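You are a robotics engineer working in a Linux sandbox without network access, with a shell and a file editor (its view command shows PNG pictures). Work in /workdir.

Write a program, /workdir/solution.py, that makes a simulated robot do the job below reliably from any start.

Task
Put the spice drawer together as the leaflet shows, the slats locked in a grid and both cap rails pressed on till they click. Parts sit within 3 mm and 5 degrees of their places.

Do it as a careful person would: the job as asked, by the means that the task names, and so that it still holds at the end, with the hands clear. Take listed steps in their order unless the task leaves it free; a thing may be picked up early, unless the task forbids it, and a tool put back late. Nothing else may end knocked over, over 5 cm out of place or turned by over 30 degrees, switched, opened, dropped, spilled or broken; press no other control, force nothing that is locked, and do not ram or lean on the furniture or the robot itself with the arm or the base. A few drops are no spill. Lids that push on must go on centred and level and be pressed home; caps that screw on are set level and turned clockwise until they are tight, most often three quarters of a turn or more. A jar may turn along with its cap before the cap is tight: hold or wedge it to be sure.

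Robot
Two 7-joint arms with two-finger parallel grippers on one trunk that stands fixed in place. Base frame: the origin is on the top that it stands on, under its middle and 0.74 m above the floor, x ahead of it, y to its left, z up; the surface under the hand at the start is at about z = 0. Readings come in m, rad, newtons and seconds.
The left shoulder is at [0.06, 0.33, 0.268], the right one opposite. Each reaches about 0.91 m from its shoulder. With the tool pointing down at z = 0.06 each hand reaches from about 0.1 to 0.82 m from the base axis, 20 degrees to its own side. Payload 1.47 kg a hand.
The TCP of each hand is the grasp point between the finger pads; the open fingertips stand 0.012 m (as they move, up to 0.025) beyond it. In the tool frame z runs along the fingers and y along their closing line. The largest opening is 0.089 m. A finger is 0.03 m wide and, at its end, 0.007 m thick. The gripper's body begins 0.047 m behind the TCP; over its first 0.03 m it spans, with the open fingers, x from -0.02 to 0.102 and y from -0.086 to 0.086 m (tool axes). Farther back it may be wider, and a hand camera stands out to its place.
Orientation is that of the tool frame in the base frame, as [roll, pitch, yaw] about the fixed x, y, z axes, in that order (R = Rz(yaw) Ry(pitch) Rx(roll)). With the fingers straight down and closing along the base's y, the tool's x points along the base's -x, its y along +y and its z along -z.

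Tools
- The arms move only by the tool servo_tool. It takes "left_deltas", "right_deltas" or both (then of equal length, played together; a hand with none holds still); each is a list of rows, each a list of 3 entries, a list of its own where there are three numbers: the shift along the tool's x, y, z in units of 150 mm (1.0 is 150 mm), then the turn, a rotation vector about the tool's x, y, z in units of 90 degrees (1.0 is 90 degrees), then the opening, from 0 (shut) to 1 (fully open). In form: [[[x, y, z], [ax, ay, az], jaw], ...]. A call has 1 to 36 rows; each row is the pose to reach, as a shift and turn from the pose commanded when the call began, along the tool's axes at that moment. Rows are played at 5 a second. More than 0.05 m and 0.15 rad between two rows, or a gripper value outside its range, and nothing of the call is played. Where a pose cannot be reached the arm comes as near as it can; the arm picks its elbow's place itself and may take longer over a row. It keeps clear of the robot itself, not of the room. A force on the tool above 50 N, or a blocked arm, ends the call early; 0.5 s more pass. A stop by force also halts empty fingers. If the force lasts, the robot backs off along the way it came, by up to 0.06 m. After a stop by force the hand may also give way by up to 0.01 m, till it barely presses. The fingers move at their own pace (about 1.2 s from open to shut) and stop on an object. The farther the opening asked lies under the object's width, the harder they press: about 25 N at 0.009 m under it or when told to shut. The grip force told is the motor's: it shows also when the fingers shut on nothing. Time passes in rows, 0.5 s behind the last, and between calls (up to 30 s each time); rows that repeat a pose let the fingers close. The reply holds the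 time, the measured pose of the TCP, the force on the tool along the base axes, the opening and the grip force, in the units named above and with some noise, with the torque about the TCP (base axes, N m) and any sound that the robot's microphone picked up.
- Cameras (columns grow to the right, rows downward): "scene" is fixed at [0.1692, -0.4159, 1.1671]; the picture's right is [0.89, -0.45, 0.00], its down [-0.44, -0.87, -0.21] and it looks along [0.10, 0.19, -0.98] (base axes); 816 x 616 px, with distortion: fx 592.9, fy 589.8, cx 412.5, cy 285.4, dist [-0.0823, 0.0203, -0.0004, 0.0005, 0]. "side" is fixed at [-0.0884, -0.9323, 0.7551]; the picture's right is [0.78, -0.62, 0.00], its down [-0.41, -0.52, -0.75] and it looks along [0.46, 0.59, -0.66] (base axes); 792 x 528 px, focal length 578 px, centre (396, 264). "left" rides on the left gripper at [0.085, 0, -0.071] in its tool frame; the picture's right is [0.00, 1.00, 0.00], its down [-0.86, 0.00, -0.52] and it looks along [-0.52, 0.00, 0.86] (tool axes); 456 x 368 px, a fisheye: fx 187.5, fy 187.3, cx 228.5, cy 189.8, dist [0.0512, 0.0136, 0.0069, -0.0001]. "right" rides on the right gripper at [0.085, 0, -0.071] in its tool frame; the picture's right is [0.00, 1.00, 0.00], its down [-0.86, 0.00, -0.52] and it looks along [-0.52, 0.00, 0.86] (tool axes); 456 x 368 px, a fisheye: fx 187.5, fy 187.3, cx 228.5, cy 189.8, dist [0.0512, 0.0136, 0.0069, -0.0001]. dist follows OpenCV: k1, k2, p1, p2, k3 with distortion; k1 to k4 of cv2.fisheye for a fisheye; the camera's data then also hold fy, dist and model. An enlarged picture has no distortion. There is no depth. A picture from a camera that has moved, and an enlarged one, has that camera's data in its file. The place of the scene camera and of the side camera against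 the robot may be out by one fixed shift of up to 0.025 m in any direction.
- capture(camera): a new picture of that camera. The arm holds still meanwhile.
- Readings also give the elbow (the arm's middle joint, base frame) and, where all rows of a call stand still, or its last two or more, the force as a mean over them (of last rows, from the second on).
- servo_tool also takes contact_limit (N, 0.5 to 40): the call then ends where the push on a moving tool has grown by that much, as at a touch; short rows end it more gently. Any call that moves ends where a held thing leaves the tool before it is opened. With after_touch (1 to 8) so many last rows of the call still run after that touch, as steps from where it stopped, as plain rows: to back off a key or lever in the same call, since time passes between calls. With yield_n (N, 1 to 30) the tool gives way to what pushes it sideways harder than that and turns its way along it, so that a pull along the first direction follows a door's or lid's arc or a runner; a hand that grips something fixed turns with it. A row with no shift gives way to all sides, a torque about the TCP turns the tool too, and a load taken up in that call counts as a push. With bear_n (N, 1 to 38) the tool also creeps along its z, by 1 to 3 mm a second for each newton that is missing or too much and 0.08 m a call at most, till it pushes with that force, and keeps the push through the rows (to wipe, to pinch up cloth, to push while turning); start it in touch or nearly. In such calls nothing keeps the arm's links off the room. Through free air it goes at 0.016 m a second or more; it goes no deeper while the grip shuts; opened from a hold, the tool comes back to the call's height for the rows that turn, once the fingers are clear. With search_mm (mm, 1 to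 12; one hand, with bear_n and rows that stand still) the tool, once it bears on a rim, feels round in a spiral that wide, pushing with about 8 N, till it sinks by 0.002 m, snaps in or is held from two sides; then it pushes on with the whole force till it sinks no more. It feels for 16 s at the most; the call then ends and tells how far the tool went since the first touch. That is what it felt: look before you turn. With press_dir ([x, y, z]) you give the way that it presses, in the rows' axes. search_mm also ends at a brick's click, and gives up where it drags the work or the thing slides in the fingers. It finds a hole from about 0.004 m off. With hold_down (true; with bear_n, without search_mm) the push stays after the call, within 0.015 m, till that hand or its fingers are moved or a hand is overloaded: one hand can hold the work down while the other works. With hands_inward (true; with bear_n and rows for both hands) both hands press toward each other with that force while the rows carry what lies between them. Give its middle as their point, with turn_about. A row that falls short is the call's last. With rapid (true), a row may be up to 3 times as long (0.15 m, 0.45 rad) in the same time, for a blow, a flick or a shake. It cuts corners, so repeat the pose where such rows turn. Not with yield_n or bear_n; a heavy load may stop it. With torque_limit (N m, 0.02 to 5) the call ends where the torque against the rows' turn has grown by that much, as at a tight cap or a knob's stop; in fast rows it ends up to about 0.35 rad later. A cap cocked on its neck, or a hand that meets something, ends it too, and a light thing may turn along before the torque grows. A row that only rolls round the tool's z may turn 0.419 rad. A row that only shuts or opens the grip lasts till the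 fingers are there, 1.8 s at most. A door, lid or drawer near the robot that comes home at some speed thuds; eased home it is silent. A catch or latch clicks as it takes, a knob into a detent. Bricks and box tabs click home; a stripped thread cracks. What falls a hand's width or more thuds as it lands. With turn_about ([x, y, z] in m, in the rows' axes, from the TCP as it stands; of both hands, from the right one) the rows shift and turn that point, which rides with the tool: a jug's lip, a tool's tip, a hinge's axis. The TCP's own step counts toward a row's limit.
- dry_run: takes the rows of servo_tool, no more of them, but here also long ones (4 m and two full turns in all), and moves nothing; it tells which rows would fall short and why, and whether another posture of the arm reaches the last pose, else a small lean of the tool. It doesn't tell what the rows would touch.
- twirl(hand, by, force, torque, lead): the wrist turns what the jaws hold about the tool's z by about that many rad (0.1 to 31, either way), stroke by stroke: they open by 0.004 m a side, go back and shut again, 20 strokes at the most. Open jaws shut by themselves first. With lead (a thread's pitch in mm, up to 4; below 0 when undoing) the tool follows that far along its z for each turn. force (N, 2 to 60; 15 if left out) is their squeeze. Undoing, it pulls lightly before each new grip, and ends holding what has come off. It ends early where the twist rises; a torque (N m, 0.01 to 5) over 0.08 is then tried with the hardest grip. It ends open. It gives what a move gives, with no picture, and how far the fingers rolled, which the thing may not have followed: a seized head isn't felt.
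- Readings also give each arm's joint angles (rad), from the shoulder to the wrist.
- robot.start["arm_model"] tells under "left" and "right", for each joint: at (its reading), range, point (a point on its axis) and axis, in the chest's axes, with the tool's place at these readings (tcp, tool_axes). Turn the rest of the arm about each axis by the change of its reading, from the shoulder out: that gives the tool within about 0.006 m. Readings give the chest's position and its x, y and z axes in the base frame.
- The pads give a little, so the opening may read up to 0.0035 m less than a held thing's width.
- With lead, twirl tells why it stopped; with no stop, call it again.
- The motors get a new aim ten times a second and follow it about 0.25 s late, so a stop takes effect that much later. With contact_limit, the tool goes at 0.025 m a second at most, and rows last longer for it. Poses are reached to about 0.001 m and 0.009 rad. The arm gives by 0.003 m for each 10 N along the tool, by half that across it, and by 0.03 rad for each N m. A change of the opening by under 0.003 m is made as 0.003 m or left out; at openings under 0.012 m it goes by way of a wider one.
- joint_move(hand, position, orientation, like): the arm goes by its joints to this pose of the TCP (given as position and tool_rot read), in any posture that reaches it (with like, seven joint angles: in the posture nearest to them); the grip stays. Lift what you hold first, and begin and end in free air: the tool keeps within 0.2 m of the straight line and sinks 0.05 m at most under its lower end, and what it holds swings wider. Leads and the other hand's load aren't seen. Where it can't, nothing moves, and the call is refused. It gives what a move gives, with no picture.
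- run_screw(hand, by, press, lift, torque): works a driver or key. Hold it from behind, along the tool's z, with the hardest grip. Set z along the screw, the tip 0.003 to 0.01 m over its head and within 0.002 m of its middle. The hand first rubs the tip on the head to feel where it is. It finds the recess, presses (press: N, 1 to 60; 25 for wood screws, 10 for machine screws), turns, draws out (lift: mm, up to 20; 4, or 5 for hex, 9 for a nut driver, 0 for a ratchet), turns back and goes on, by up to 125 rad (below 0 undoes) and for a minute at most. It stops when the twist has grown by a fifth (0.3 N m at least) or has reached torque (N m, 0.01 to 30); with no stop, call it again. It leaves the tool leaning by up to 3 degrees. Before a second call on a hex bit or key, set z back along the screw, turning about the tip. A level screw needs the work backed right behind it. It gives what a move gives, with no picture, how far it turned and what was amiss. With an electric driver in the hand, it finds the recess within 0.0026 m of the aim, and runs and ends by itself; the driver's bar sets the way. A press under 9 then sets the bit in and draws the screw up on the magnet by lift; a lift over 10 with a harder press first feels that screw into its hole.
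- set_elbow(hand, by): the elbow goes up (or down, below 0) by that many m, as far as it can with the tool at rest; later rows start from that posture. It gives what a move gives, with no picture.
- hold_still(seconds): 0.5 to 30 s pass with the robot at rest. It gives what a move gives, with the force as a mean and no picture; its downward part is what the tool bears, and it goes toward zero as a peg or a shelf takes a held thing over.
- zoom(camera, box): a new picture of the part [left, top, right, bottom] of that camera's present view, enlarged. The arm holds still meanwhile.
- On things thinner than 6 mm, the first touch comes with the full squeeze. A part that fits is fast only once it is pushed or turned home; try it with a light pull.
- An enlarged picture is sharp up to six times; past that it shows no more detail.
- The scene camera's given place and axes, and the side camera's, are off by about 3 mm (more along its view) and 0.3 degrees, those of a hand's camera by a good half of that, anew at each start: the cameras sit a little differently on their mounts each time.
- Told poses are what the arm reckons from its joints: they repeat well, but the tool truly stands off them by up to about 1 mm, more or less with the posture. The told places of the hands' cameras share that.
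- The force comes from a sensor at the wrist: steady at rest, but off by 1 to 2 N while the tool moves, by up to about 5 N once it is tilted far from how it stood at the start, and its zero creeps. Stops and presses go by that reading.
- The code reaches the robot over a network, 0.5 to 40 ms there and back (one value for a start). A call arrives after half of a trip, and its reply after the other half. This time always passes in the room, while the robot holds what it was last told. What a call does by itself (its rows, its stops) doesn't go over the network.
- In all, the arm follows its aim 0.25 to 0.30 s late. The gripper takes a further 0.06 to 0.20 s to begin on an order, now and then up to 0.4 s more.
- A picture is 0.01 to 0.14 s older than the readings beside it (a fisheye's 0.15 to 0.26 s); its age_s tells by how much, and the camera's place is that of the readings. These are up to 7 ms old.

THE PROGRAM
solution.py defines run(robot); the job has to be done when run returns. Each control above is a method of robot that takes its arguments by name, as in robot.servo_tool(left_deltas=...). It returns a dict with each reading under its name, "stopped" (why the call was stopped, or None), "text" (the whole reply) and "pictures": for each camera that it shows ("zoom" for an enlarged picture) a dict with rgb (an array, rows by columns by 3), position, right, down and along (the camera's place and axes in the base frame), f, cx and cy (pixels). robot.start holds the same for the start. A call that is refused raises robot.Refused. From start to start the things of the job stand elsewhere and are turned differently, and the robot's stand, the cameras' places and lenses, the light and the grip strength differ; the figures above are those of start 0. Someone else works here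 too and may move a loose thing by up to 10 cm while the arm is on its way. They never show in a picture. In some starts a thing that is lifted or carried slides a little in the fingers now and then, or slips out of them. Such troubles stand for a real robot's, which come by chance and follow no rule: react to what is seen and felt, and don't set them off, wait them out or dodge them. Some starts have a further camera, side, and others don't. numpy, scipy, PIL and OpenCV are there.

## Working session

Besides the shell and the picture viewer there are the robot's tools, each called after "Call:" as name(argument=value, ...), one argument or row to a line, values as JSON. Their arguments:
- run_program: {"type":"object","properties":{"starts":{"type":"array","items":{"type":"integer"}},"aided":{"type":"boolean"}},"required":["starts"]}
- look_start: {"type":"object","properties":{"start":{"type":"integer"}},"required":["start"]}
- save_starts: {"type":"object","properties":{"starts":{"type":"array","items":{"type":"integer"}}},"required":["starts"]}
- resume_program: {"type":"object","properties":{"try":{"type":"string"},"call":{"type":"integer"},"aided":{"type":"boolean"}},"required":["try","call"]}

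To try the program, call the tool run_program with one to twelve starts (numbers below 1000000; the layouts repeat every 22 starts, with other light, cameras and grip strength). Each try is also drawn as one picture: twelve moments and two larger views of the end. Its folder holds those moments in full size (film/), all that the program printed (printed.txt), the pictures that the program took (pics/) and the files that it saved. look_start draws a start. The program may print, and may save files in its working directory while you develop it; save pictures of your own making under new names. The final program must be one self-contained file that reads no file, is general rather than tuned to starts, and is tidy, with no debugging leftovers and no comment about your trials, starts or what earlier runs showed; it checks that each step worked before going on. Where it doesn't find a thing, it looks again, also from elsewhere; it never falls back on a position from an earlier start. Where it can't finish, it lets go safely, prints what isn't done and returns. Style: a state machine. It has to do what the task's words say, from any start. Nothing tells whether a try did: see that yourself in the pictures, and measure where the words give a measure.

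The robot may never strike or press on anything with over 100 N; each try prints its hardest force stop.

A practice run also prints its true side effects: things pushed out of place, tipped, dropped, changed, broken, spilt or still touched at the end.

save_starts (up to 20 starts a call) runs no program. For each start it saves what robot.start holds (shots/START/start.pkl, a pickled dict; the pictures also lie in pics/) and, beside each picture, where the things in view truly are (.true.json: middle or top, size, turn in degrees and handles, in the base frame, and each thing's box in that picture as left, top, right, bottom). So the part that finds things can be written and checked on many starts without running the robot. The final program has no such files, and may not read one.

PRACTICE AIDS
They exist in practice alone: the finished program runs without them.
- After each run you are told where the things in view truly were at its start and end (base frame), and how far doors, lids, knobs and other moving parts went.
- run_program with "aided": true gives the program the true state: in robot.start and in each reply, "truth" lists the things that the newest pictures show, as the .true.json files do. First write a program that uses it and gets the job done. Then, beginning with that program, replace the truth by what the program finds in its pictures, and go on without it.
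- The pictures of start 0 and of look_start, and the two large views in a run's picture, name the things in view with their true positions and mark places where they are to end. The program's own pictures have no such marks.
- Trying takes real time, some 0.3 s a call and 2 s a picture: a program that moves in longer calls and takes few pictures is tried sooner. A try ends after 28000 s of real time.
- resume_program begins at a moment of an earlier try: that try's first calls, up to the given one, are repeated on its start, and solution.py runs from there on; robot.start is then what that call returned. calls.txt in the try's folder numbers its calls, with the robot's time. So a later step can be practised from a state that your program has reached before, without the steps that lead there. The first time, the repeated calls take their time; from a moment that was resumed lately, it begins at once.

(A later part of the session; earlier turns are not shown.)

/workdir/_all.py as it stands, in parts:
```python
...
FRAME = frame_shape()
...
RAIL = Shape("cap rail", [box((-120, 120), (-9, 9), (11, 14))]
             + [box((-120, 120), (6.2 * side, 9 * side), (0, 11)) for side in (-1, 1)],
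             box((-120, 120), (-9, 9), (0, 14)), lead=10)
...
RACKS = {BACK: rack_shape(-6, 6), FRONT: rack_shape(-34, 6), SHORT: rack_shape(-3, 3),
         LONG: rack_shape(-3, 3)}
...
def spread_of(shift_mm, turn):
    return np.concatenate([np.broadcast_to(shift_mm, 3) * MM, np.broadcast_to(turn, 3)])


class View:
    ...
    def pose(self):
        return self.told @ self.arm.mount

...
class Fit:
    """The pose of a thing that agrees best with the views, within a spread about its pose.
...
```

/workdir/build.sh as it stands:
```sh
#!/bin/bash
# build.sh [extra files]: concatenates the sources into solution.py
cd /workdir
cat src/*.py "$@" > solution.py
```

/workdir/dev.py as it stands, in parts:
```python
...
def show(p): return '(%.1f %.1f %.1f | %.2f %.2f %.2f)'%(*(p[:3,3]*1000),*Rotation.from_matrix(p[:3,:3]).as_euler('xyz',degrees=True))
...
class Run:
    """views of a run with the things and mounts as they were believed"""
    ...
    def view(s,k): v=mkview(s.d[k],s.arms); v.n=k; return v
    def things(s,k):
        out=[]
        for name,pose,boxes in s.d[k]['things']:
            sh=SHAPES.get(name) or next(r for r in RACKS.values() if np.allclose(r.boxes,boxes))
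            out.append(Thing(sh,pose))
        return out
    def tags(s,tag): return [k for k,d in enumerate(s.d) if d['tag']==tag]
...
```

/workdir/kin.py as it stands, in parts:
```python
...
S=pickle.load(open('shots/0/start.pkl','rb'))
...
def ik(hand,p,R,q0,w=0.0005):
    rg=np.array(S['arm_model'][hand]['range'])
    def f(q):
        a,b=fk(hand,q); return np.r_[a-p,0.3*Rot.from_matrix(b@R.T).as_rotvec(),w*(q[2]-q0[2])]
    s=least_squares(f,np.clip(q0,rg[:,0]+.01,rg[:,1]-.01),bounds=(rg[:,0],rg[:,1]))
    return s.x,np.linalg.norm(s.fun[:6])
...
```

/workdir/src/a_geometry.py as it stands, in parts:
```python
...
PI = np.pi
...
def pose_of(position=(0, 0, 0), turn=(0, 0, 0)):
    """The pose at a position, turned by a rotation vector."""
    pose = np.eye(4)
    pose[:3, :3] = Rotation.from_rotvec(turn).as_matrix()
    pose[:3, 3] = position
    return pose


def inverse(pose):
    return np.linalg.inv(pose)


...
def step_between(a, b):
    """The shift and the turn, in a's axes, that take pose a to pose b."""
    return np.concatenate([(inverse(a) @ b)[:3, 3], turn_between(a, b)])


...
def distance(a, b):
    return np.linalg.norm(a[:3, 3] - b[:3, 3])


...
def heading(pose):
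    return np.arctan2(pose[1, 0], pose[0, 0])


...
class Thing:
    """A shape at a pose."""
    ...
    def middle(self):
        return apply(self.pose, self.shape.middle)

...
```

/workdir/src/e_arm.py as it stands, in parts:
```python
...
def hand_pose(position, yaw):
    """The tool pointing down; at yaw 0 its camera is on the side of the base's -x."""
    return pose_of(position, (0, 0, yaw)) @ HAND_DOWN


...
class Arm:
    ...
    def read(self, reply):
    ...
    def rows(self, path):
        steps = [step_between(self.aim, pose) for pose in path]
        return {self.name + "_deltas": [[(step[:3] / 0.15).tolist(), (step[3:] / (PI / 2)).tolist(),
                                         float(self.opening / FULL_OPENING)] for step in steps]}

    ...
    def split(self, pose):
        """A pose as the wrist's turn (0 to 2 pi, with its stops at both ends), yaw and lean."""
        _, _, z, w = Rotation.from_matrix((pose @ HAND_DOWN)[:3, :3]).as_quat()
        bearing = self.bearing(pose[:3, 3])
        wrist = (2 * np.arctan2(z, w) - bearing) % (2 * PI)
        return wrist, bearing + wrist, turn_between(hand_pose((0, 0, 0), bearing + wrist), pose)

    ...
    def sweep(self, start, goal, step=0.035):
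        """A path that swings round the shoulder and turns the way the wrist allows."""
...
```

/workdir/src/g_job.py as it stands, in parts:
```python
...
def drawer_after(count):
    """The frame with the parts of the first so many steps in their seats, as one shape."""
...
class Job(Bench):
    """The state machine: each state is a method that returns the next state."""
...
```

```bash
cd /workdir; sed -n '23,34p;55,78p' runs/015_start10/log.txt | cut -c1-150; echo; sed -n '45,54p;142,160p;172,214p' runs/015_start20/log.txt | cut -c1-150 | grep -v 'v[0-9]*-[0-9]* .*sup 0.[0-3].*n [0-9]\{3,\}' ; echo; sed -n '214,233p' runs/015_start0/log.txt | cut -c1-150
```

```text
ALIGN [the back panel] call 62 t=150 cpu=16
    fit drawer v23-24 (315.0 -180.8 -0.1 | -0.02 0.00 -0.11) step [ 0.   0.4 -0.1 -0.4  0.1 -0.8] sup 0.77 end 0.72 n 784
    fit back panel v23-23 (398.0 -181.4 113.4 | 0.09 -0.06 90.19) step [-0.2  0.6 -1.2 -0.  -0.6 -0.5] sup 0.74 end 0.59 n 83
INSERT [the back panel] call 65 t=156 cpu=17
    settle [ 0.7  0.3 -0.6 -0.7  0.3 -0.3] -> [ 0.6 -0.6 -0.2 -0.8 -0.6  0.1] in 4
      78.2 [-0.5   0.    0.1  -0.06  0.02 -0.06] False
      73.8 [-1.6   2.9   3.5  -0.25  0.14 -0.03] False
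      62.9 [-2.9   6.4   3.7  -0.15  0.16 -0.12] False
      54.2 [-2.5   6.8   6.   -0.11  0.13 -0.14] False
VERIFY [the back panel] call 78 t=174 cpu=17
    fit drawer v25-26 (315.6 -182.1 -0.5 | -0.02 -0.03 -0.40) step [ 0.6 -1.3 -0.3 -0.4 -0.6 -5.1] sup 0.63 end 0.57 n 795
    fit back panel v25-26 (419.8 -182.8 5.2 | -0.02 -0.03 89.99) step [-1.9  0.2 -2.7 -0.4 -0.5  1.7] sup 0.16 end 0.15 n 451
SEARCH [the back panel] call 113 t=243 cpu=22
    fit drawer v35-48 (315.8 -181.9 0.3 | -0.01 0.02 -0.34) step [-0.3 -0.5 -0.4 -0.2  0.3 -0.5] sup 0.64 end 0.61 n 4424
    fit back panel v35-48 (420.9 -186.5 64.6 | -0.55 8.70 89.86) step [  0.6  -1.    1.8 -10.5  17.8   5.8] sup 0.67 end 0.62 n 2474
LOCATE [the back panel] call 151 t=313 cpu=33
    fit back panel v49-49 (421.1 -185.9 64.2 | -0.57 8.67 89.71) step [ 0.6 -0.3 -0.3  0.1 -0.5 -2.6] sup 0.77 end 0.64 n 186
PICK [the back panel] call 154 t=329 cpu=34
    grasp right q 0 along 0 open 36 w 12.0 (0.0 0.0 68.6 | 180.00 0.00 -0.00)
ALIGN [the back panel] call 160 t=338 cpu=34
    fit drawer v50-51 (315.9 -181.3 -0.1 | -0.05 0.01 -0.29) step [ 0.1  0.6 -0.3 -0.8  0.2  0.8] sup 0.72 end 0.70 n 796
    fit back panel v50-50 (399.5 -182.5 114.7 | 0.09 0.06 89.81) step [-0.1  0.2 -0.6  0.   2.7 -1.6] sup 0.74 end 0.60 n 79
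INSERT [the back panel] call 163 t=341 cpu=34
    settle [-0.  -0.4  0.  -0.5 -0.4 -0.3] -> [ 0.1 -0.4  0.1 -0.4 -0.4 -0.2] in 1
      78.8 [0.1 0.  0.  0.  0.  0. ] False
      71.6 [-0.7   0.   -0.1  -0.03  0.07 -0.04] False
      61.3 [-2.4   0.2  -0.5   0.    0.15 -0.02] False
      52.7 [-1.   -0.2   0.3  -0.01  0.03 -0.04] False
      42.5 [-0.3  -0.1   0.3  -0.02  0.02 -0.03] False
      32.0 [-2.6  -0.2   1.1   0.    0.05 -0.04] False
      21.9 [ 0.1   0.    0.    0.02  0.03 -0.02] False
      12.3 [ 0.1  -0.1  -0.1   0.01  0.01 -0.01] False
      2.1 [ 0.2   0.    0.   -0.01  0.02  0.  ] False
      -0.5 [-0.6   0.1   2.    0.07  0.03  0.03] True
VERIFY [the back panel] call 179 t=365 cpu=34
    fit drawer v52-53 (316.1 -181.5 -0.1 | -0.04 -0.04 -0.29) step [ 0.1 -0.2 -0.  -0.7 -0.7  0.1] sup 0.68 end 0.63 n 795

PICK [the front] call 91 t=202 cpu=17
    grasp right q 0 along 0 open 40 w 16.0 (0.0 -26.0 98.4 | 180.00 0.00 -0.00)
ALIGN [the front] call 97 t=212 cpu=17
    fit drawer v28-29 (315.3 -178.5 -0.6 | 0.04 0.01 -0.01) step [-0.4  1.4  0.   0.7  0.1 -2.1] sup 0.55 end 0.49 n 1012
    fit front v28-28 (231.9 -178.0 107.9 | -0.30 0.94 -89.63) step [-0.2 -0.8 -7.  -3.6 13.4  2.8] sup 0.40 end 0.44 n 207
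    fit front v28-28 (232.8 -179.5 97.3 | -0.25 1.52 -89.66) step [  2.3   0.1 -17.5  -2.9  23.5   2.3] sup 0.63 end 0.33 n 232
ALIGN [the front] call 100 t=218 cpu=17
    fit drawer v30-31 (314.8 -179.0 -0.3 | 0.04 0.01 0.03) step [-0.5 -0.5  0.4  0.8  0.2  0.7] sup 0.57 end 0.54 n 1106
    fit front v30-30 (232.2 -178.5 114.2 | -0.19 -0.18 -90.05) step [-0.4 -0.3 -1.3 -2.  -8.6  2. ] sup 0.66 end 0.36 n 232
INSERT [the front] call 103 t=221 cpu=17
ALIGN [the far long slat] call 239 t=450 cpu=20
    fit drawer v50-51 (314.4 -179.4 -1.7 | 0.07 -0.09 0.05) step [-0.4 -0.3 -0.3  1.2 -1.6  2. ] sup 0.59 end 0.60 n 1851
    fit long slat v50-50 (340.7 -179.1 112.5 | 0.09 0.00 90.08) step [-0.6  0.3 -1.5 -0.   2.1 -0.8] sup 0.69 end 0.14 n 57
    fit long slat v50-50 (340.6 -181.0 110.7 | 0.09 -0.90 90.05) step [ -3.4   0.3  -2.7  -0.  -13.6  -1.3] sup 0.71 end 0.50 n 57
INSERT [the far long slat] call 242 t=455 cpu=20
    settle [-0.2  0.4  0.8 -0.3  0.4  0.2] -> [-0.2  0.4  0.8 -0.3  0.4  0.2] in 0
      79.2 [ 0.    0.    0.   -0.01  0.    0.  ] False
      73.4 [-0.2  -4.9   2.4   0.03  0.02  0.02] False
      62.9 [ 0.2  -4.4   0.9  -0.08  0.01 -0.01] False
      52.8 [-0.1  -3.3   0.8  -0.06 -0.04 -0.01] False
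      44.2 [-0.5  -0.4   2.9  -0.31  0.03 -0.04] False
      34.1 [ 0.1   0.6   2.8  -0.35  0.02 -0.02] False
      23.3 [ 0.1   0.9   1.1  -0.22  0.   -0.01] False
      13.3 [ 0.1   0.9   1.   -0.17  0.02 -0.01] False
      4.7 [ 0.2   1.6   2.7  -0.4   0.02 -0.01] False
VERIFY [the far long slat] call 256 t=477 cpu=20
    fit drawer v52-53 (314.2 -179.3 -1.4 | 0.08 -0.07 0.07) step [-0.1  0.1  0.4  1.4 -1.3  0.3] sup 0.50 end 0.53 n 1800
    fit long slat v52-53 (347.7 -178.8 7.4 | -0.45 0.01 90.15) step [ 0.7  0.2  1.1 -7.8  0.2  1.8] sup 0.69 end 0.20 n 392
SEARCH [the far long slat] call 260 t=483 cpu=20
ALIGN [the far long slat] call 283 t=524 cpu=23
    fit drawer v59-60 (314.3 -179.2 -1.3 | 0.04 -0.03 -0.03) step [-0.5 -0.3 -0.7  0.7 -0.4 -0. ] sup 0.57 end 0.58 n 1878
    fit long slat v59-59 (340.8 -178.8 113.1 | 0.09 -0.57 90.11) step [-0.  -0.1 -2.1 -0.  -7.5  2.1] sup 0.81 end 0.49 n 52
INSERT [the far long slat] call 286 t=527 cpu=24
    settle [-0.4 -0.2  0.3 -1.  -0.2  0.5] -> [-0.1  0.   0.7 -0.7  0.   0.9] in 4
      79.3 [-0.2   0.    0.1  -0.01 -0.03  0.  ] False
      72.6 [-0.1   0.    0.1  -0.01 -0.03 -0.01] False
      62.4 [-0.1  -0.2  -0.1   0.02 -0.02  0.01] False
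      52.2 [-0.3   0.   -0.1  -0.01 -0.04  0.01] False
      42.8 [-0.4  -0.1  -0.2   0.01 -0.06  0.  ] False
      32.6 [-0.3   0.1  -0.1   0.04 -0.04  0.  ] False
      22.5 [-0.2   0.   -0.1   0.   -0.04  0.  ] False
      12.4 [-0.2   0.   -0.2   0.04 -0.05 -0.01] False
      6.9 [-0.4  -0.4   1.3   0.04 -0.07  0.  ] True
      6.9 [-0.6  -0.3   1.4   0.07 -0.05 -0.01] True
      6.9 [-0.7  -0.4   1.4   0.   -0.04  0.01] True
VERIFY [the far long slat] call 306 t=555 cpu=24
    fit drawer v61-62 (314.4 -179.0 -1.0 | 0.00 -0.03 -0.07) step [ 0.1  0.3  0.3  0.1 -0.4 -0.8] sup 0.54 end 0.56 n 1757
    fit long slat v61-62 (348.4 -178.7 7.2 | -0.50 0.16 90.10) step [ 0.7 -0.4  0.5 -8.7  2.7  2.3] sup 0.71 end 0.26 n 371
SEARCH [the far long slat] call 310 t=561 cpu=24
    fit drawer v63-66 (314.9 -178.9 -0.5 | 0.03 -0.03 -0.04) step [ 0.5  0.1  0.4  0.6 -0.6  0.5] sup 0.55 end 0.56 n 5405
    fit long slat v63-66 (357.4 -193.4 9.0 | -9.92 -2.35 90.18) step [  -1.5   -4.3    1.1 -104.5   14.1  -24.7] sup 0.52 end 0.29 n 791
    fit long slat v63-66 (357.9 -183.0 9.7 | -10.32 -2.44 90.05) step [   0.8   -4.8    1.2 -111.6   12.9  -27.1] sup 0.54 end 0.27 n 776
    fit long slat v63-66 (348.7 -205.8 7.2 | -0.72 -2.39 90.16) step [ -1.7   0.6   0.7  56.   11.4 -26. ] sup 0.55 end 0.43 n 755
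    fit long slat v63-66 (348.7 -196.7 7.4 | 0.81 2.43 -89.80) step [  0.7  -0.3   0.4 -54.5 -10.8 -25.4] sup 0.56 end 0.47 n 745
    fit long slat v63-66 (348.6 -207.1 7.1 | 0.59 2.47 -89.83) step [ -1.   -0.7   0.7 -58.2 -10.1 -26. ] sup 0.54 end 0.42 n 760
    fit long slat v63-66 (338.2 -198.8 -4.2 | 7.12 -9.25 87.56) step [ -2.8  -2.    1.5 -13.3   1.5  12.6] sup 0.47 end 0.27 n 603
    fit long slat v63-66 (348.7 -163.4 9.1 | 0.71 2.40 -89.94) step [ -0.1   0.6   0.3 -56.2 -11.4 -27.8] sup 0.55 end 0.34 n 761
    fit long slat v63-66 (334.9 -193.9 6.7 | 13.36 5.77 91.38) step [  3.5   2.1   0.7  25.9  -9.9 -17.9] sup 0.50 end 0.41 n 748
SEARCH [the far long slat] call 324 t=585 cpu=27
    ** Blocked ['(280.4 559.8 329.9 | 179.91 0.11 0.00)', '(282.0 -563.0 325.7 | -179.51 -0.11 0.17)']
RECOVER [the far long slat] call 331 t=600 cpu=27
SEARCH [the far long slat] call 335 t=604 cpu=27
    fit drawer v67-70 (314.9 -178.7 -0.4 | 0.03 -0.02 -0.05) step [-0.   0.3  0.1  0.5 -0.4 -0.2] sup 0.52 end 0.51 n 5391
    fit long slat v67-70 (358.5 -178.7 12.1 | -11.63 -5.39 90.34) step [   2.2   -2.7   -1.3 -133.4   13.    -0.8] sup 0.50 end 0.49 n 751
    fit long slat v67-70 (358.5 -173.6 13.1 | -11.61 -5.31 90.25) step [  -0.5   -2.8   -0.8 -133.2   14.5   -2.2] sup 0.47 end 0.27 n 775
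    fit long slat v67-70 (358.0 -190.9 10.5 | -10.92 -5.42 90.16) step [   2.    -2.4   -1.4 -121.3   12.8   -4.1] sup 0.45 end 0.20 n 762
    fit long slat v67-70 (349.5 -177.2 6.8 | -1.80 0.07 90.07) step [  2.6  -1.2   6.8 -31.4   1.4 -12.8] sup 0.57 end 0.56 n 786
VERIFY [the far long slat] call 351 t=635 cpu=29
    fit drawer v71-72 (314.2 -179.0 -0.7 | -0.03 0.01 -0.15) step [-0.6 -0.2 -0.3 -0.6  0.2 -1.7] sup 0.55 end 0.52 n 1569
    fit long slat v71-72 (350.3 -178.1 7.4 | -2.48 0.16 90.05) step [ -0.9  -0.5   0.6 -11.8   1.7  -0.2] sup 0.72 end 0.47 n 368
      0.0 [2.43 0.5 ]
CHOOSE [the near long slat] call 356 t=645 cpu=30

ALIGN [the left cap rail] call 334 t=596 cpu=24
    fit drawer v63-64 (315.2 -181.1 -2.1 | 0.01 -0.06 -0.15) step [-0.3 -1.5 -0.3  0.2 -1.  -0.6] sup 0.55 end 0.59 n 1528
    fit cap rail v63-63 (313.0 -68.0 112.5 | 0.28 0.34 -0.22) step [-0.1  0.6  1.3  0.3  6.3  3. ] sup 0.81 end 0.99 n 76
INSERT [the left cap rail] call 337 t=601 cpu=24
    settle [-2.2  0.5 -2.4 -2.2  0.6 -1.7] -> [ 0.  -0.4 -1.5  0.  -0.3 -0.8] in 3
      12.3 [-0.2   0.2   0.8   0.03  0.    0.01] True
ALIGN [the left cap rail] call 342 t=608 cpu=24
    fit drawer v65-66 (315.6 -181.4 -1.8 | -0.02 -0.05 -0.09) step [ 0.4 -0.3  0.2 -0.4 -0.9  0.9] sup 0.54 end 0.58 n 1544
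    fit cap rail v65-65 (313.3 -70.3 113.2 | 0.11 0.18 -0.62) step [0.3 0.  0.6 0.  5.3 0. ] sup 0.87 end 0.99 n 74
INSERT [the left cap rail] call 345 t=610 cpu=24
    settle [-2.2  1.9  0.1 -2.2 -0.3 -0.6] -> [-0.3 -0.2  0.  -0.3 -0.2 -0.7] in 1
      12.9 [-0.5  -0.1   1.7   0.02  0.04  0.01] True
ALIGN [the left cap rail] call 348 t=615 cpu=24
    fit drawer v67-68 (315.4 -181.4 -1.6 | -0.00 -0.06 -0.11) step [-0.1  0.   0.2 -0.1 -1.1 -0.3] sup 0.55 end 0.59 n 1517
    fit cap rail v67-67 (312.9 -70.8 112.8 | 0.39 0.30 -0.60) step [-0.3 -0.2  0.3 -0.1  3.9 -1.6] sup 0.87 end 0.99 n 74
INSERT [the left cap rail] call 351 t=617 cpu=25
    settle [-2.3  0.2 -0.4 -2.3 -0.2 -0.9] -> [-0.3 -0.1  0.5 -0.3 -0.5 -0. ] in 1
      7.6 [-0.5  -1.   -0.4  -0.02  0.02  0.11] False
      3.7 [-1.3   1.8   6.2   0.03  0.14  0.19] False
PRESS [the left cap rail] call 359 t=629 cpu=25
```

```bash
cd /workdir; cat > t8.py <<'E'
from dev import *
res={}
def variants(n,F0,views,others,ins):
    D=Thing(drawer_after(n),F0); out={}
    out['drawer']=f=Fit(D,views,others,spread_of((1.5,1.5,0.8),(0.001,0.001,0.006))).pose
    out['drawer z0']=g=Fit(D,views,others,spread_of((1.5,1.5,0.02),(0.0001,0.0001,0.006))).pose
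    out['frame z0']=Fit(Thing(FRAME,F0),views,others+ins,spread_of((1.5,1.5,0.02),(0.0001,0.0001,0.006))).pose
    out['frame']=Fit(Thing(FRAME,F0),views,others+ins,spread_of((1.5,1.5,0.8),(0.001,0.001,0.006))).pose
    out['two']=Fit(Thing(FRAME,g),views,others+ins,spread_of((0.3,0.3,0.02),(0.0001,0.0001,0.001))).pose
    return out
for name in sys.argv[1:]:
    r=Run('runs/'+name); F0=[t for t in r.things(r.tags('locate')[0]) if t.shape is FRAME][0].pose
    print(name, show(F0), [show(a.mount) for a in r.arms.values()])
    ks=[k for k,d in enumerate(r.d) if d['tag'] in('align',)]
    for k in ks[::2]:
        T=r.things(k); held=r.d[k]['held']; tag=r.d[k]['tag']
        ins=[t for t in T if t.shape in (*RACKS,RAIL) and np.abs(t.middle[:2]-F0[:2,3]).max()<0.15 and t.middle[2]<0.095]
        n=len(ins); others=[t for t in T if t not in ins and t.shape is not FRAME]
        V=variants(n,F0,[r.view(k),r.view(k+1)],others,ins)
        print('%3d %s %d'%(k,r.d[k]['arm'][0],n),' | '.join('%4.1f %4.1f %4.1f %5.2f'%(*(p[:3,3]*1000-(315,-180,0)),np.degrees(heading(p))) for p in V.values()))
print(list(V))
E
python t8.py 015_start0 015_start3 015_start20
```

```text
015_start0 (316.0 -180.1 -0.0 | 0.00 0.00 0.13) ['(-0.8 -0.3 -0.3 | 0.12 -0.24 -0.00)', '(-1.6 1.2 -1.7 | 0.12 -0.08 -0.13)']
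 23 l 0  1.1 -0.0 -0.4  0.10 |  1.2  0.1 -0.0  0.12 |  1.2  0.1 -0.0  0.12 |  1.1 -0.0 -0.4  0.10 |  1.2  0.1 -0.0  0.12
 28 r 1  1.0  0.0  0.1 -0.01 |  1.1 -0.0 -0.0 -0.01 |  1.1  0.0 -0.0  0.07 |  1.0  0.1  0.4  0.05 |  1.1  0.1 -0.0  0.02
 33 l 2  0.1  0.2 -1.0 -0.05 | -0.1  0.3 -0.0 -0.01 |  0.2  0.3 -0.0  0.05 |  0.3  0.2 -0.8  0.02 |  0.2  0.3 -0.1  0.03
 38 l 3  0.3 -0.1 -0.8 -0.01 |  0.1  0.0 -0.0 -0.04 |  0.5 -0.1 -0.0  0.06 |  0.5 -0.1 -0.6  0.06 |  0.4 -0.1 -0.1  0.02
 43 l 4  0.5  0.1 -0.8 -0.02 |  0.3  0.1 -0.0 -0.03 |  0.7  0.0 -0.0  0.05 |  0.7  0.1 -0.6  0.07 |  0.6  0.0 -0.1  0.02
 48 r 5  1.0 -0.5 -1.4  0.06 |  0.4 -0.5 -0.0 -0.00 |  0.7 -0.5 -0.0  0.05 |  1.0 -0.4 -0.9  0.06 |  0.3 -0.5 -0.0  0.02
 53 r 6  1.5  0.1 -1.1  0.06 |  1.4  0.1 -0.0 -0.05 |  0.8  0.1 -0.0  0.05 |  1.4  0.2 -0.7  0.07 |  1.1  0.1 -0.0  0.01
 58 r 7  0.2  0.0 -1.2 -0.10 |  0.6 -0.4 -0.1 -0.01 |  0.4 -0.1 -0.0  0.04 |  0.4 -0.1 -0.2  0.03 |  0.4 -0.2 -0.1  0.01
 63 l 8  0.4  0.4 -1.6  0.08 |  1.3  0.6 -0.0 -0.18 |  0.4  0.2 -0.0  0.10 |  0.5  0.3 -0.2  0.10 |  0.7  0.4 -0.0 -0.13
 65 l 8  0.7  0.4 -1.3  0.08 |  1.3  0.4 -0.0 -0.04 |  1.0  0.2 -0.0  0.15 |  0.9  0.1  0.7  0.14 |  1.1  0.3 -0.0  0.02
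 67 l 8  0.4 -1.3 -1.5 -0.10 |  0.9  0.3 -0.0 -0.00 |  1.0  0.1 -0.0  0.17 |  0.9 -0.0  0.7  0.11 |  1.0  0.2 -0.0  0.04
015_start3 (315.3 -179.9 0.0 | 0.00 0.00 0.11) ['(-0.5 0.5 2.6 | -0.05 0.00 0.15)', '(-0.6 -1.9 -0.3 | 0.12 0.03 -0.11)']
 23 l 0  0.8  0.4 -0.1  0.06 |  0.8  0.5  0.0  0.07 |  0.8  0.5  0.0  0.07 |  0.8  0.4 -0.1  0.06 |  0.8  0.5  0.0  0.07
 28 r 1 -0.6  0.6 -0.4  0.11 | -0.6  0.6  0.0  0.07 | -0.5  0.6  0.0  0.11 | -0.5  0.6 -0.0  0.12 | -0.5  0.6  0.0  0.09
 33 l 2  0.6  0.4 -0.5  0.07 |  0.6  0.5  0.0  0.09 |  0.9  0.5  0.0  0.11 |  0.9  0.5 -0.2  0.11 |  0.9  0.5  0.0  0.11
 38 l 3  0.7 -0.2 -0.2  0.03 |  0.7 -0.1  0.0  0.04 |  1.0  0.1  0.0  0.11 |  1.0  0.1 -0.1  0.11 |  1.0  0.1  0.0  0.08
 43 l 4  0.4 -0.1 -0.1  0.04 |  0.3 -0.1  0.0  0.05 |  0.6  0.1  0.0  0.07 |  0.6  0.1 -0.2  0.07 |  0.5  0.1  0.0  0.06
 48 r 5 -0.1 -1.5 -1.3  0.07 |  0.7 -0.5  0.0  0.04 |  0.1 -0.3  0.0  0.06 |  0.0 -0.2 -0.7  0.06 |  0.4 -0.3  0.0  0.06
 53 r 6 -0.1 -1.6 -1.4  0.11 |  0.3 -0.4  0.0  0.05 | -0.5 -0.3  0.0  0.01 | -0.3 -0.2 -0.7  0.00 | -0.0 -0.3  0.0  0.05
 58 r 7 -0.7 -0.2 -1.0 -0.01 | -0.4 -0.5  0.0  0.08 | -0.4 -0.2  0.0  0.04 | -0.4 -0.1 -0.4  0.01 | -0.3 -0.3  0.0  0.07
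 63 l 8  0.3 -1.1 -1.3  0.01 |  0.8  0.0  0.0  0.12 |  0.8  0.2  0.0  0.12 |  0.8  0.2 -0.3  0.11 |  0.8  0.1  0.0  0.12
015_start20 (315.2 -179.7 -0.0 | 0.00 0.00 0.16) ['(0.4 -0.0 1.6 | -0.03 0.06 0.03)', '(-1.6 0.9 -2.4 | -0.08 -0.11 -0.03)']
 23 l 0  0.6  0.2 -0.8  0.09 |  0.7  0.4 -0.0  0.12 |  0.7  0.4 -0.0  0.12 |  0.6  0.2 -0.8  0.09 |  0.7  0.4 -0.0  0.12
 28 r 1  0.3  1.5 -0.5 -0.02 |  0.5  1.5 -0.0 -0.06 |  0.1  1.6 -0.0  0.02 |  0.2  1.6 -0.3  0.05 |  0.3  1.6 -0.0 -0.04
 30 r 1 -0.2  1.0 -0.2  0.03 | -0.2  1.0 -0.0  0.01 | -0.2  1.0 -0.0  0.10 | -0.2  1.1  0.3  0.09 | -0.2  1.1 -0.0  0.05
 35 l 2 -0.4  0.3 -0.7 -0.15 | -0.5  0.3 -0.0 -0.12 | -0.1  0.3 -0.0  0.00 | -0.1  0.3 -0.4 -0.01 | -0.1  0.3 -0.0 -0.04
 40 l 3 -0.2  0.5 -0.8 -0.05 | -0.4  0.5 -0.0 -0.11 |  0.0  0.4 -0.0  0.02 |  0.1  0.6 -0.7  0.04 | -0.0  0.4 -0.0 -0.04
 45 l 4 -0.3  0.4 -1.0 -0.06 | -0.6  0.4 -0.0 -0.12 | -0.2  0.2 -0.0  0.01 | -0.1  0.5 -0.8  0.04 | -0.3  0.3 -0.0 -0.05
 50 r 5 -0.6  0.6 -1.7  0.05 | -1.3  0.6 -0.0  0.00 | -0.5  0.5 -0.0  0.05 | -0.4  0.6 -0.8  0.05 | -1.4  0.6 -0.0  0.01
 59 r 5 -0.7  0.8 -1.3 -0.03 |  0.1  0.7 -0.0 -0.00 | -0.4  0.7 -0.0  0.01 | -0.5  0.7 -0.7  0.00 | -0.0  0.7 -0.0  0.00
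 74 r 6 -0.4  1.0 -1.0  0.04 | -0.0  1.0 -0.0  0.04 | -0.7  0.9 -0.0  0.09 | -0.6  0.9 -0.5  0.09 | -0.4  0.9 -0.0  0.05
137 r 7 -1.3  1.2 -0.7 -0.11 | -1.0  0.9 -0.0 -0.02 | -1.0  0.9 -0.0 -0.00 | -1.0  0.9  0.0 -0.00 | -1.0  0.9 -0.0 -0.02
142 l 8 -0.4 -0.3 -1.5 -0.16 | -0.1  0.8 -0.0 -0.10 | -0.1  0.6 -0.0  0.04 | -0.3  0.3  1.1  0.04 | -0.2  0.7 -0.0 -0.06
['drawer', 'drawer z0', 'frame z0', 'frame', 'two']
```

```bash
cd /workdir; cat > t8.py <<'E'
from dev import *
for name in sys.argv[1:]:
    r=Run('runs/'+name); F0=[t for t in r.things(r.tags('locate')[0]) if t.shape is FRAME][0].pose
    print(name, show(F0)); line_=[]
    for k in r.tags('verify')[::2][:12]:
        T=r.things(k); others=[t for t in T if t.shape is not FRAME]
        f=Fit(Thing(FRAME,F0),[r.view(k),r.view(k+1)],others,spread_of((1.5,1.5,0.02),(0.0001,0.0001,0.006))); p=f.pose
        line_.append('%s %4.1f %4.1f %5.2f s%.2f n%d'%(r.d[k]['arm'][0],*(p[:2,3]*1000-(315,-180)),np.degrees(heading(p)),f.support,f.seen))
    print(' | '.join(line_))
E
python t8.py 015_start0 015_start3 014_start8 014_start1
cat > t9.py <<'E'
from dev import *
import re
for name in sys.argv[1:]:
    r=Run('runs/'+name); print(name)
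    log=open('runs/'+name+'/log.txt').read().split('\n')
    for k in r.tags('align')[::2]:
        T=r.things(k); nm,hold=r.d[k]['held']; tool=r.d[k]['gripper'][0]
        part=min([t for t in T if t.shape.name==nm],key=lambda t:distance(t.pose,tool@hold)); others=[t for t in T if t is not part]
        i=[j for j,l in enumerate(log) if 'v%d-%d'%(k,k+1) in l][0]; felt=None
        j=i
        while log[j].startswith(' '): j+=1
        steps=[l for l in log[i:j] if 'fit' in l and nm in l]; used=float(re.findall(r'[-\d.]+',steps[-1].split('step')[1])[2]) if steps else 0
        if log[j].startswith('INS'):
            j+=1
            while log[j].startswith(' '): j+=1
            if log[j][:3] in('VER','PRE'): felt=float(log[j-1].split()[0])
        out=[]; pv=inverse(hold)[:3,3]
        for vs in ([k],[k,k+1]):
          for sx in (0.6,2):
            f=Fit(part,[r.view(x) for x in vs],others,spread_of((sx,0.7,4),(0.004,0.025,0.004)),pivot=pv)
            s=step_between(part.pose@pose_of(pv),f.pose@pose_of(pv))*1000
            out.append('%4.1f %5.1f %5.1f s%.2f e%.2f'%(s[0],s[2],s[4],f.support,f.end_support))
        print('%3d %-5s z~%5s |'%(k,nm[:5],'' if felt is None else '%.1f'%(used-felt)),' | '.join(out))
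E
python t9.py 015_start0 015_start3 015_start20
```

```text
015_start0 (316.0 -180.1 -0.0 | 0.00 0.00 0.13)
l  0.9 -0.2  0.06 s0.65 n779 | r  1.3  0.7  0.18 s0.67 n566 | l  0.6  0.3  0.02 s0.52 n351 | l -0.4 -1.1  0.21 s0.52 n228 | l  1.1 -0.1  0.12 s0.68 n329 | r  1.0  0.1  0.11 s0.54 n476 | r  0.7  0.4  0.13 s0.54 n388 | r -0.2 -3.3  0.28 s0.44 n236 | l  0.8 -2.9  0.27 s0.39 n275
015_start3 (315.3 -179.9 0.0 | 0.00 0.00 0.11)
l  0.8  0.0  0.07 s0.67 n770 | r -0.2  0.5  0.18 s0.64 n566 | l  0.8  0.1  0.09 s0.57 n338 | l  0.6 -0.1  0.10 s0.63 n223 | l  0.8 -0.1  0.07 s0.73 n312 | r -0.2  0.2  0.07 s0.57 n470 | r -0.3 -0.1  0.08 s0.59 n379 | r -1.9 -0.9  0.16 s0.37 n182 | l  0.9 -3.9  0.17 s0.35 n277
014_start8 (314.9 -179.9 -0.0 | 0.00 0.00 -0.04)
l -0.2  0.4 -0.10 s0.66 n791 | r  0.2 -0.4 -0.04 s0.69 n571 | l -0.5  0.2 -0.01 s0.63 n349 | l -0.3  0.1 -0.12 s0.62 n228 | l -0.3  0.2 -0.12 s0.61 n319 | r  0.0 -0.2 -0.06 s0.63 n474 | r -0.0 -0.2 -0.08 s0.58 n384 | r -1.2 -1.5 -0.00 s0.37 n238 | l -0.9 -2.7  0.04 s0.36 n255 | l  0.3 -0.6 -0.19 s0.49 n108
014_start1 (315.1 -179.2 -0.0 | 0.00 0.00 -0.05)
l  1.2  1.4 -0.10 s0.65 n787 | r -0.8  1.3 -0.07 s0.66 n562 | l  0.7  1.5  0.02 s0.60 n363 | l  0.4  1.0 -0.08 s0.65 n248 | l  0.5  0.9 -0.10 s0.72 n324 | r -0.5  1.1 -0.12 s0.65 n469 | r -0.8  0.7 -0.10 s0.61 n397 | r -0.5  0.7 -0.01 s0.51 n102 | l  0.4  1.8 -0.19 s0.73 n89
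015_start0
 23 back  z~  0.0 |  0.2   0.3  -7.5 s0.71 e0.45 |  1.1  -0.4  -1.7 s0.72 e0.51 |  0.2   0.3  -7.7 s0.72 e0.45 |  1.0  -0.3  -1.7 s0.73 e0.52
 28 front z~  0.0 | -0.1  -2.2  -3.9 s0.68 e0.55 | -1.2  -2.4  -8.5 s0.68 e0.57 | -0.0  -2.1  -3.6 s0.69 e0.59 | -0.0  -2.1  -3.7 s0.69 e0.59
 33 short z~  0.3 | -0.4   2.8   2.8 s0.75 e0.51 | -0.6   2.5  -3.5 s0.76 e0.55 | -0.5   3.1   3.5 s0.70 e0.54 | -0.8   3.4  -5.9 s0.70 e0.56
 38 short z~ -0.4 | -0.1  -0.2   1.0 s0.77 e0.65 | -1.0   3.2  -2.9 s0.74 e0.60 | -0.1  -0.4  -2.8 s0.69 e0.60 | -1.1   2.8  -8.9 s0.69 e0.56
 43 short z~ -0.2 |  0.1  -0.2  -0.2 s0.77 e0.67 | -0.4   1.7  -1.5 s0.80 e0.62 |  0.1  -0.4  -3.2 s0.69 e0.62 |  0.1  -0.4  -3.1 s0.69 e0.62
 48 long  z~ -0.2 |  0.0  -1.2  -1.8 s0.69 e0.49 | -0.1  -0.8  -1.5 s0.68 e0.49 |  0.0  -0.9   2.8 s0.71 e0.98 |  0.1  -0.9   4.3 s0.71 e0.98
 53 long  z~  0.2 | -0.0   0.5  -1.1 s0.80 e0.49 | -0.0   0.5  -1.2 s0.80 e0.49 | -0.0   0.6  -0.8 s0.79 e0.99 | -0.0   0.6  -1.2 s0.79 e0.99
 58 cap r z~ -0.7 |  0.4  -3.8  -9.9 s0.87 e0.93 |  0.8  -3.7  -0.5 s0.89 e0.98 |  0.4  -4.4 -12.8 s0.83 e0.93 |  0.7  -4.6  -8.9 s0.84 e0.95
 63 cap r z~      | -0.0   1.5   9.3 s0.82 e0.99 | -0.1   1.5   8.4 s0.82 e0.99 |  0.0   2.0  13.2 s0.74 e0.98 |  0.0   2.0  13.6 s0.74 e0.98
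 65 cap r z~      | -0.1   0.9  11.3 s0.89 e0.93 |  0.4   0.8   7.9 s0.88 e0.99 |  0.2   1.4   7.8 s0.76 e0.98 |  0.3   1.4  10.6 s0.76 e0.98
 67 cap r z~ -3.4 | -0.1   0.4   8.0 s0.88 e0.99 | -0.3   0.4   4.6 s0.87 e0.99 | -0.3   1.0   8.9 s0.77 e0.98 | -0.5   1.0   4.1 s0.76 e0.99
015_start3
 23 back  z~ -0.1 |  0.3  -0.0  -5.2 s0.67 e0.36 |  1.4  -0.8   2.1 s0.69 e0.47 |  0.3  -0.0  -5.4 s0.69 e0.39 |  1.3  -0.8   2.6 s0.70 e0.46
 28 front z~ -0.9 |  0.2  -3.5  -9.2 s0.66 e0.51 |  0.6  -3.2  -5.9 s0.66 e0.52 |  0.2  -3.1  -7.8 s0.68 e0.53 |  0.4  -2.9  -5.6 s0.68 e0.53
 33 short z~ -0.4 | -0.0   0.0  -1.6 s0.76 e0.63 | -0.6   2.2  -3.1 s0.75 e0.56 | -0.5   2.7   6.5 s0.70 e0.53 | -0.6   2.6   3.2 s0.70 e0.52
 38 short z~  0.0 |  0.1  -0.3  -2.8 s0.75 e0.63 | -0.8   3.1  -4.0 s0.72 e0.57 | -0.3   2.4   5.1 s0.73 e0.59 | -0.4   2.3   3.1 s0.73 e0.59
 43 short z~  0.1 | -0.5   2.6   7.3 s0.76 e0.43 |  0.9   1.5  -3.6 s0.80 e0.53 | -0.6   2.8   7.3 s0.74 e0.52 |  1.0   1.2 -13.3 s0.74 e0.55
 48 long  z~ -4.3 | -0.1  -0.9   1.8 s0.70 e0.48 | -0.3  -1.1  -1.6 s0.71 e0.49 | -0.1  -2.3  12.8 s0.76 e0.97 | -0.3  -2.5   9.2 s0.76 e0.98
 53 long  z~ -1.1 |  0.1   0.9  -1.0 s0.85 e0.49 |  0.2   0.7   0.3 s0.85 e0.50 |  0.1   1.1  -0.6 s0.79 e0.98 |  0.2   1.0   1.2 s0.79 e0.99
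 58 cap r z~ -1.4 |  0.5  -4.5 -10.5 s0.90 e0.84 |  0.9  -4.4  -0.2 s0.92 e0.95 |  0.9  -5.7 -22.2 s0.80 e0.59 |  1.5  -5.7  -9.8 s0.82 e0.70
 63 cap r z~ -1.8 | -0.1  -5.0   3.7 s0.85 e0.88 |  0.3   0.6  -8.7 s0.80 e0.99 | -0.5  -5.8  14.4 s0.78 e0.64 | -0.9  -5.7   6.7 s0.77 e0.66
015_start20
 23 back  z~ -0.5 |  0.1  -0.4  -5.4 s0.68 e0.39 |  1.0  -1.0   0.1 s0.70 e0.53 |  0.1  -0.2  -7.1 s0.69 e0.41 |  0.9   1.8 -22.3 s0.69 e0.52
 28 front z~      |  0.3 -16.4  25.5 s0.62 e0.37 |  0.8 -16.2  31.3 s0.62 e0.38 | -0.1 -18.3  10.4 s0.70 e0.47 |  0.9 -18.4   8.5 s0.68 e0.40
 30 front z~  0.5 | -0.2  -1.3  -7.5 s0.65 e0.35 | -0.6  -1.4  -9.7 s0.66 e0.37 | -0.5  -1.1  -8.6 s0.67 e0.36 | -2.8  -1.4 -15.9 s0.70 e0.51
 35 short z~ -3.5 | -0.1   0.9   3.2 s0.70 e0.46 | -0.8   0.1   2.6 s0.71 e0.54 | -0.5  -0.8   3.1 s0.67 e0.47 | -0.9  -0.4  -8.3 s0.68 e0.52
 40 short z~  0.3 | -0.5   2.6   5.3 s0.68 e0.47 | -0.8   2.5  -3.3 s0.69 e0.53 | -0.2   0.0  -5.5 s0.66 e0.59 |  1.8   3.3  10.5 s0.66 e0.52
 45 short z~  0.0 |  0.2   0.2  -3.7 s0.80 e0.64 | -0.7   1.1   4.0 s0.80 e0.59 | -0.0   3.3   6.9 s0.71 e0.48 |  1.4   2.9  12.4 s0.74 e0.61
 50 long  z~ -7.4 | -0.0  -2.0   1.8 s0.68 e0.14 | -1.8  -2.1   2.5 s0.68 e0.33 | -0.0  -2.7  -3.3 s0.73 e0.22 | -3.1  -3.1   1.2 s0.75 e0.95
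 59 long  z~ -9.0 | -0.1  -2.6  -7.2 s0.83 e0.48 | -0.2  -2.8  -9.6 s0.82 e0.49 | -0.2  -2.9  -8.4 s0.80 e0.96 | -0.3  -3.1 -11.7 s0.80 e0.97
 74 long  z~ -1.1 |  0.0  -1.6   1.0 s0.86 e0.50 |  0.0  -1.7   1.2 s0.86 e0.50 |  0.0  -2.4  -6.5 s0.80 e0.99 |  0.1  -2.6  -5.9 s0.80 e0.99
137 cap r z~  1.6 |  0.0   2.5   2.7 s0.84 e0.90 |  0.0   2.5   2.8 s0.84 e0.90 | -0.0   3.1   4.1 s0.79 e0.85 | -0.0   3.1   4.1 s0.79 e0.85
142 cap r z~ -1.4 |  0.1   2.1 -14.2 s0.86 e0.98 |  0.3   2.0 -10.7 s0.85 e0.99 | -0.1  -6.5  16.3 s0.78 e0.68 | -1.0  -6.4  14.6 s0.79 e0.69
```

```bash
cd /workdir; cat kin.py; sed -n '58,62p' runs/015_start15/log.txt | cut -c1-200; sed -n '120,160p' runs/015_start15/calls.txt | tr '\n' ';'
```

```text
import pickle, numpy as np
from scipy.spatial.transform import Rotation as Rot
from scipy.optimize import least_squares
from lib import down
S=pickle.load(open('shots/0/start.pkl','rb'))
def fk(hand,q,pts=False):
    m=S['arm_model'][hand]; R=np.eye(3); t=np.zeros(3); P=[]
    for a,p,d in zip(m['axis'],m['point'],np.array(q)-m['at']):
        a=np.array(a)/np.linalg.norm(a); r=Rot.from_rotvec(a*d).as_matrix(); p=np.array(p)
        P.append(R@p+t+[0,0,0.268])
        t=t+R@(p-r@p); R=R@r
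    out=R@m['tcp']+t+[0,0,0.268], R@np.array(m['tool_axes']).T
    return out+(np.array(P),) if pts else out
def ik(hand,p,R,q0,w=0.0005):
    rg=np.array(S['arm_model'][hand]['range'])
    def f(q):
        a,b=fk(hand,q); return np.r_[a-p,0.3*Rot.from_matrix(b@R.T).as_rotvec(),w*(q[2]-q0[2])]
    s=least_squares(f,np.clip(q0,rg[:,0]+.01,rg[:,1]-.01),bounds=(rg[:,0],rg[:,1]))
    return s.x,np.linalg.norm(s.fun[:6])
if __name__=='__main__':
    np.set_printoptions(precision=3,suppress=True,linewidth=150)
    print(fk('right',[-0.134,-0.855,0.04,2.658,0.031,1.339,-0.113]))
    print(fk('right',[-0.244,-1.89,0.166,3.163,0.234,1.571,-0.236]))
    for z in (0.08,0.1,0.13,0.16,0.19,0.22,0.26):
        for p in ([0.2,-0.18,z],[0.315,-0.32,z],[0.26,-0.33,z]):
            q,e=ik('right',np.array(p),down(np.pi/2),np.array([0.5,-0.8,0,2.7,0,1.3,2.])); print(p,q,round(e,4))
    for p in ([0.33,-0.48,0.1],[0.33,-0.385,0.06],[0.315,-0.32,0.1],[0.2,-0.18,0.1]):
        q,e=ik('left',np.array(p),down(np.pi),np.array([1,0.8,0,1,0,1.3,1.])); print('L',p,q,round(e,4))
HAND_OVER [the back panel] call 124 t=263 cpu=21
    fit back panel v36-36 (380.8 -15.0 278.8 | -134.95 -0.35 -0.89) step [1.4 1.  1.9 2.5 5.  4.1] sup 0.85 end 0.97 n 120
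    grasp left q 1 along 70 open 82 w 69.9 (70.0 -6.4 35.0 | 90.00 0.00 -180.00)
HAND_OVER [the back panel] call 141 t=301 cpu=21
    no reach left ['(344.9 14.2 260.5 | 135.00 0.00 0.00)']
120 257.4 s servo_tool;121 259.0 s servo_tool;122 260.2 s servo_tool;123 261.4 s servo_tool;124 263.1 s servo_tool;125 263.2 s dry_run;126 270.0 s servo_tool;127 270.0 s dry_run;128 278.0 s servo_tool;129 279.0 s servo_tool;130 279.0 s zoom;131 280.4 s servo_tool;132 283.2 s servo_tool;133 285.1 s servo_tool;134 286.2 s servo_tool;135 287.4 s servo_tool;136 288.6 s servo_tool;137 289.8 s servo_tool;138 291.9 s servo_tool;139 299.7 s servo_tool;140 300.5 s servo_tool;141 301.4 s joint_move;142 301.4 s dry_run;143 301.5 s dry_run;144 301.5 s dry_run;145 301.6 s dry_run;146 301.6 s dry_run;147 301.6 s dry_run;148 301.7 s dry_run;149 301.7 s dry_run;150 301.7 s dry_run;151 301.8 s dry_run;152 301.8 s dry_run;153 301.9 s dry_run;154 310.9 s servo_tool;155 314.7 s servo_tool;156 315.9 s servo_tool;157 317.0 s servo_tool;158 318.8 s servo_tool;159 328.5 s servo_tool;160 331.3 s servo_tool;
```

View /workdir/runs/015_start15/film.png

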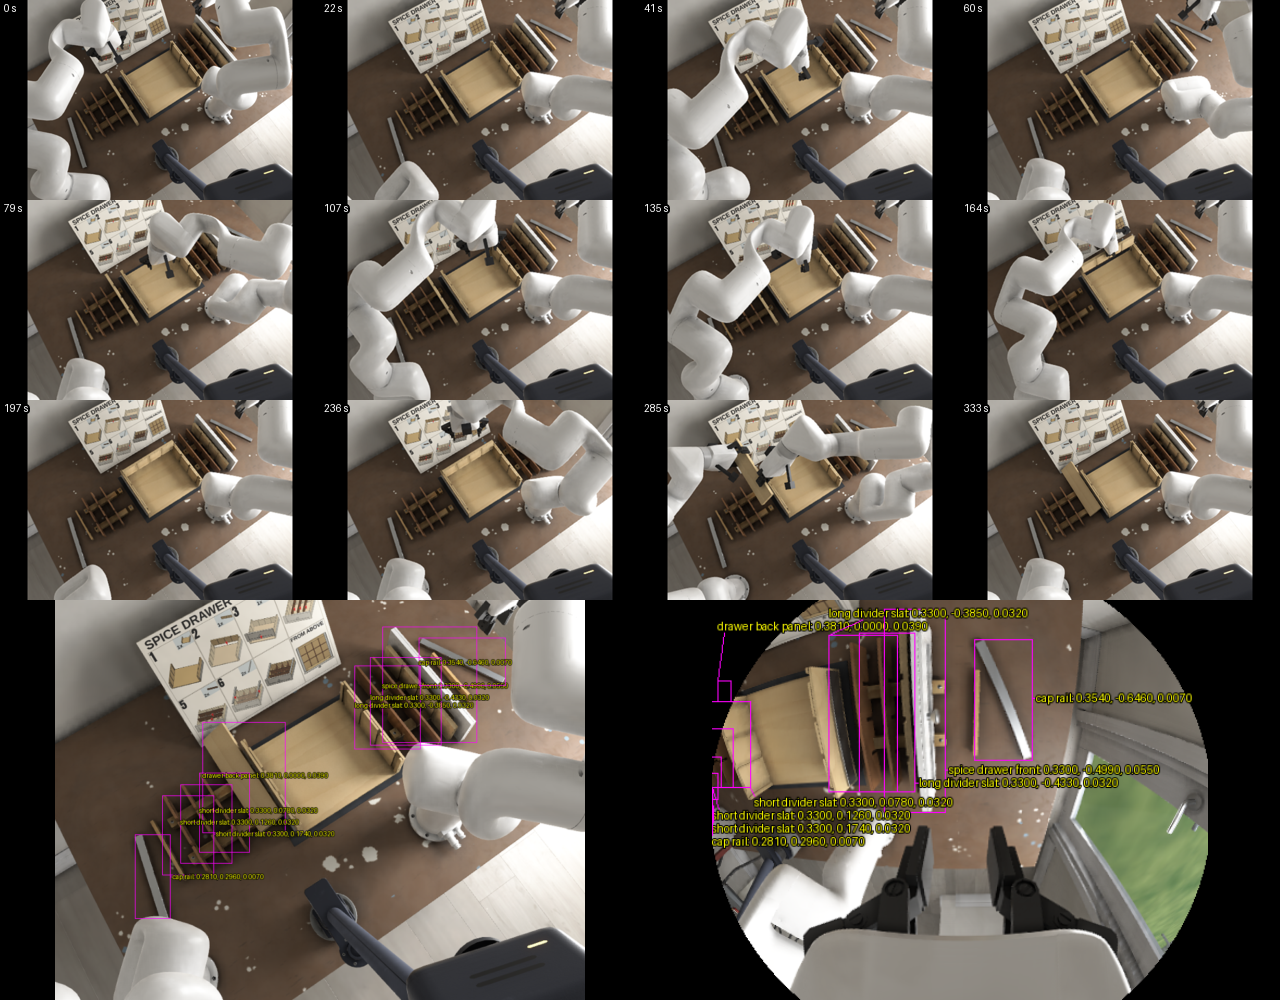

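```bash
cd /workdir; cat > t10.py <<'E'
from dev import *
import kin
print(np.array(kin.S['arm_model']['left']['range']).T)
for hand,side in (('left',1),('right',-1)):
  for P in ((0.38,0,0.27),(0.45,0,0.27),(0.32,0,0.27)):
    for yaw in (0,PI):
        pose=pose_of(P,(-side*PI/4,0,0))@hand_pose((0,0,0),yaw)
        b=np.arctan2(P[1]-0.33*side,P[0]-0.06); wrist=(yaw-b)%(2*PI)
        q=np.array([-side*b,-0.4,0,2.2,0,1.2,side*(wrist-PI)])
        for a in np.linspace(0,1,6):
            p=pose_of(P,(-a*side*PI/4,0,0))@hand_pose((0,0,0),yaw)
            q,e=kin.ik(hand,p[:3,3],p[:3,:3],q)
        print(hand,P,round(yaw,1),show(pose),np.round(q,2),round(e,4))
E
python t10.py
cat > /tmp/exp.py <<'E'


def run(robot):
    j=Job(robot); L=j.arms[0]
    print(np.round(robot.start['left_joint angles'],2), Rotation.from_matrix(L.pose[:3,:3]).as_euler('xyz',degrees=True), L.pose[:3,3])
    for yaw in (0,PI):
        goal=pose_of((0.345,0.014,0.26),(-PI/4,0,0))@hand_pose((0,0,0),yaw)
        path=L.sweep(L.aim,goal)[::-6][::-1]
        try: print(len(path), robot.dry_run(**L.rows(path))['text'][:700])
        except robot.Refused as e: print('refused',e)
E
./build.sh /tmp/exp.py
```

```text
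[[-3.0543 -2.0246 -3.0543 -0.0524 -3.0543 -1.6581 -3.0543]
 [ 3.0543  2.0595  3.0543  3.1591  3.0543  3.1067  3.0543]]
left (0.38, 0, 0.27) 0 (380.0 0.0 270.0 | -135.00 0.00 -180.00) [ 1.18 -0.38 -0.54  2.47  0.75  0.64 -3.05] 0.0
left (0.38, 0, 0.27) 3.1 (380.0 0.0 270.0 | 135.00 0.00 0.00) [ 0.58 -0.31 -0.    2.44  0.98  0.79 -0.06] 0.0
left (0.45, 0, 0.27) 0 (450.0 0.0 270.0 | -135.00 0.00 -180.00) [ 1.72 -0.31 -1.15  2.27  0.64  0.67 -3.05] 0.0
left (0.45, 0, 0.27) 3.1 (450.0 0.0 270.0 | 135.00 0.00 0.00) [ 0.48 -0.1  -0.    2.23  0.97  0.87 -0.13] 0.0
left (0.32, 0, 0.27) 0 (320.0 0.0 270.0 | -135.00 0.00 -180.00) [ 0.83 -0.51 -0.12  2.62  0.9   0.67 -3.05] 0.0
left (0.32, 0, 0.27) 3.1 (320.0 0.0 270.0 | 135.00 0.00 0.00) [ 0.69 -0.5  -0.    2.61  0.96  0.72  0.04] 0.0
right (0.38, 0, 0.27) 0 (380.0 0.0 270.0 | 135.00 0.00 180.00) [ 1.18 -0.38 -0.54  2.47  0.75  0.64 -3.05] 0.0
right (0.38, 0, 0.27) 3.1 (380.0 0.0 270.0 | -135.00 0.00 -0.00) [ 0.58 -0.31 -0.    2.44  0.98  0.79 -0.06] 0.0
right (0.45, 0, 0.27) 0 (450.0 0.0 270.0 | 135.00 0.00 180.00) [ 1.72 -0.31 -1.15  2.27  0.64  0.67 -3.05] 0.0
right (0.45, 0, 0.27) 3.1 (450.0 0.0 270.0 | -135.00 0.00 -0.00) [ 0.48 -0.1  -0.    2.23  0.97  0.87 -0.12] 0.0
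right (0.32, 0, 0.27) 0 (320.0 0.0 270.0 | 135.00 0.00 180.00) [ 0.83 -0.51 -0.12  2.62  0.9   0.67 -3.05] 0.0
right (0.32, 0, 0.27) 3.1 (320.0 0.0 270.0 | -135.00 0.00 -0.00) [ 0.69 -0.5  -0.    2.61  0.96  0.72  0.04] 0.0
```

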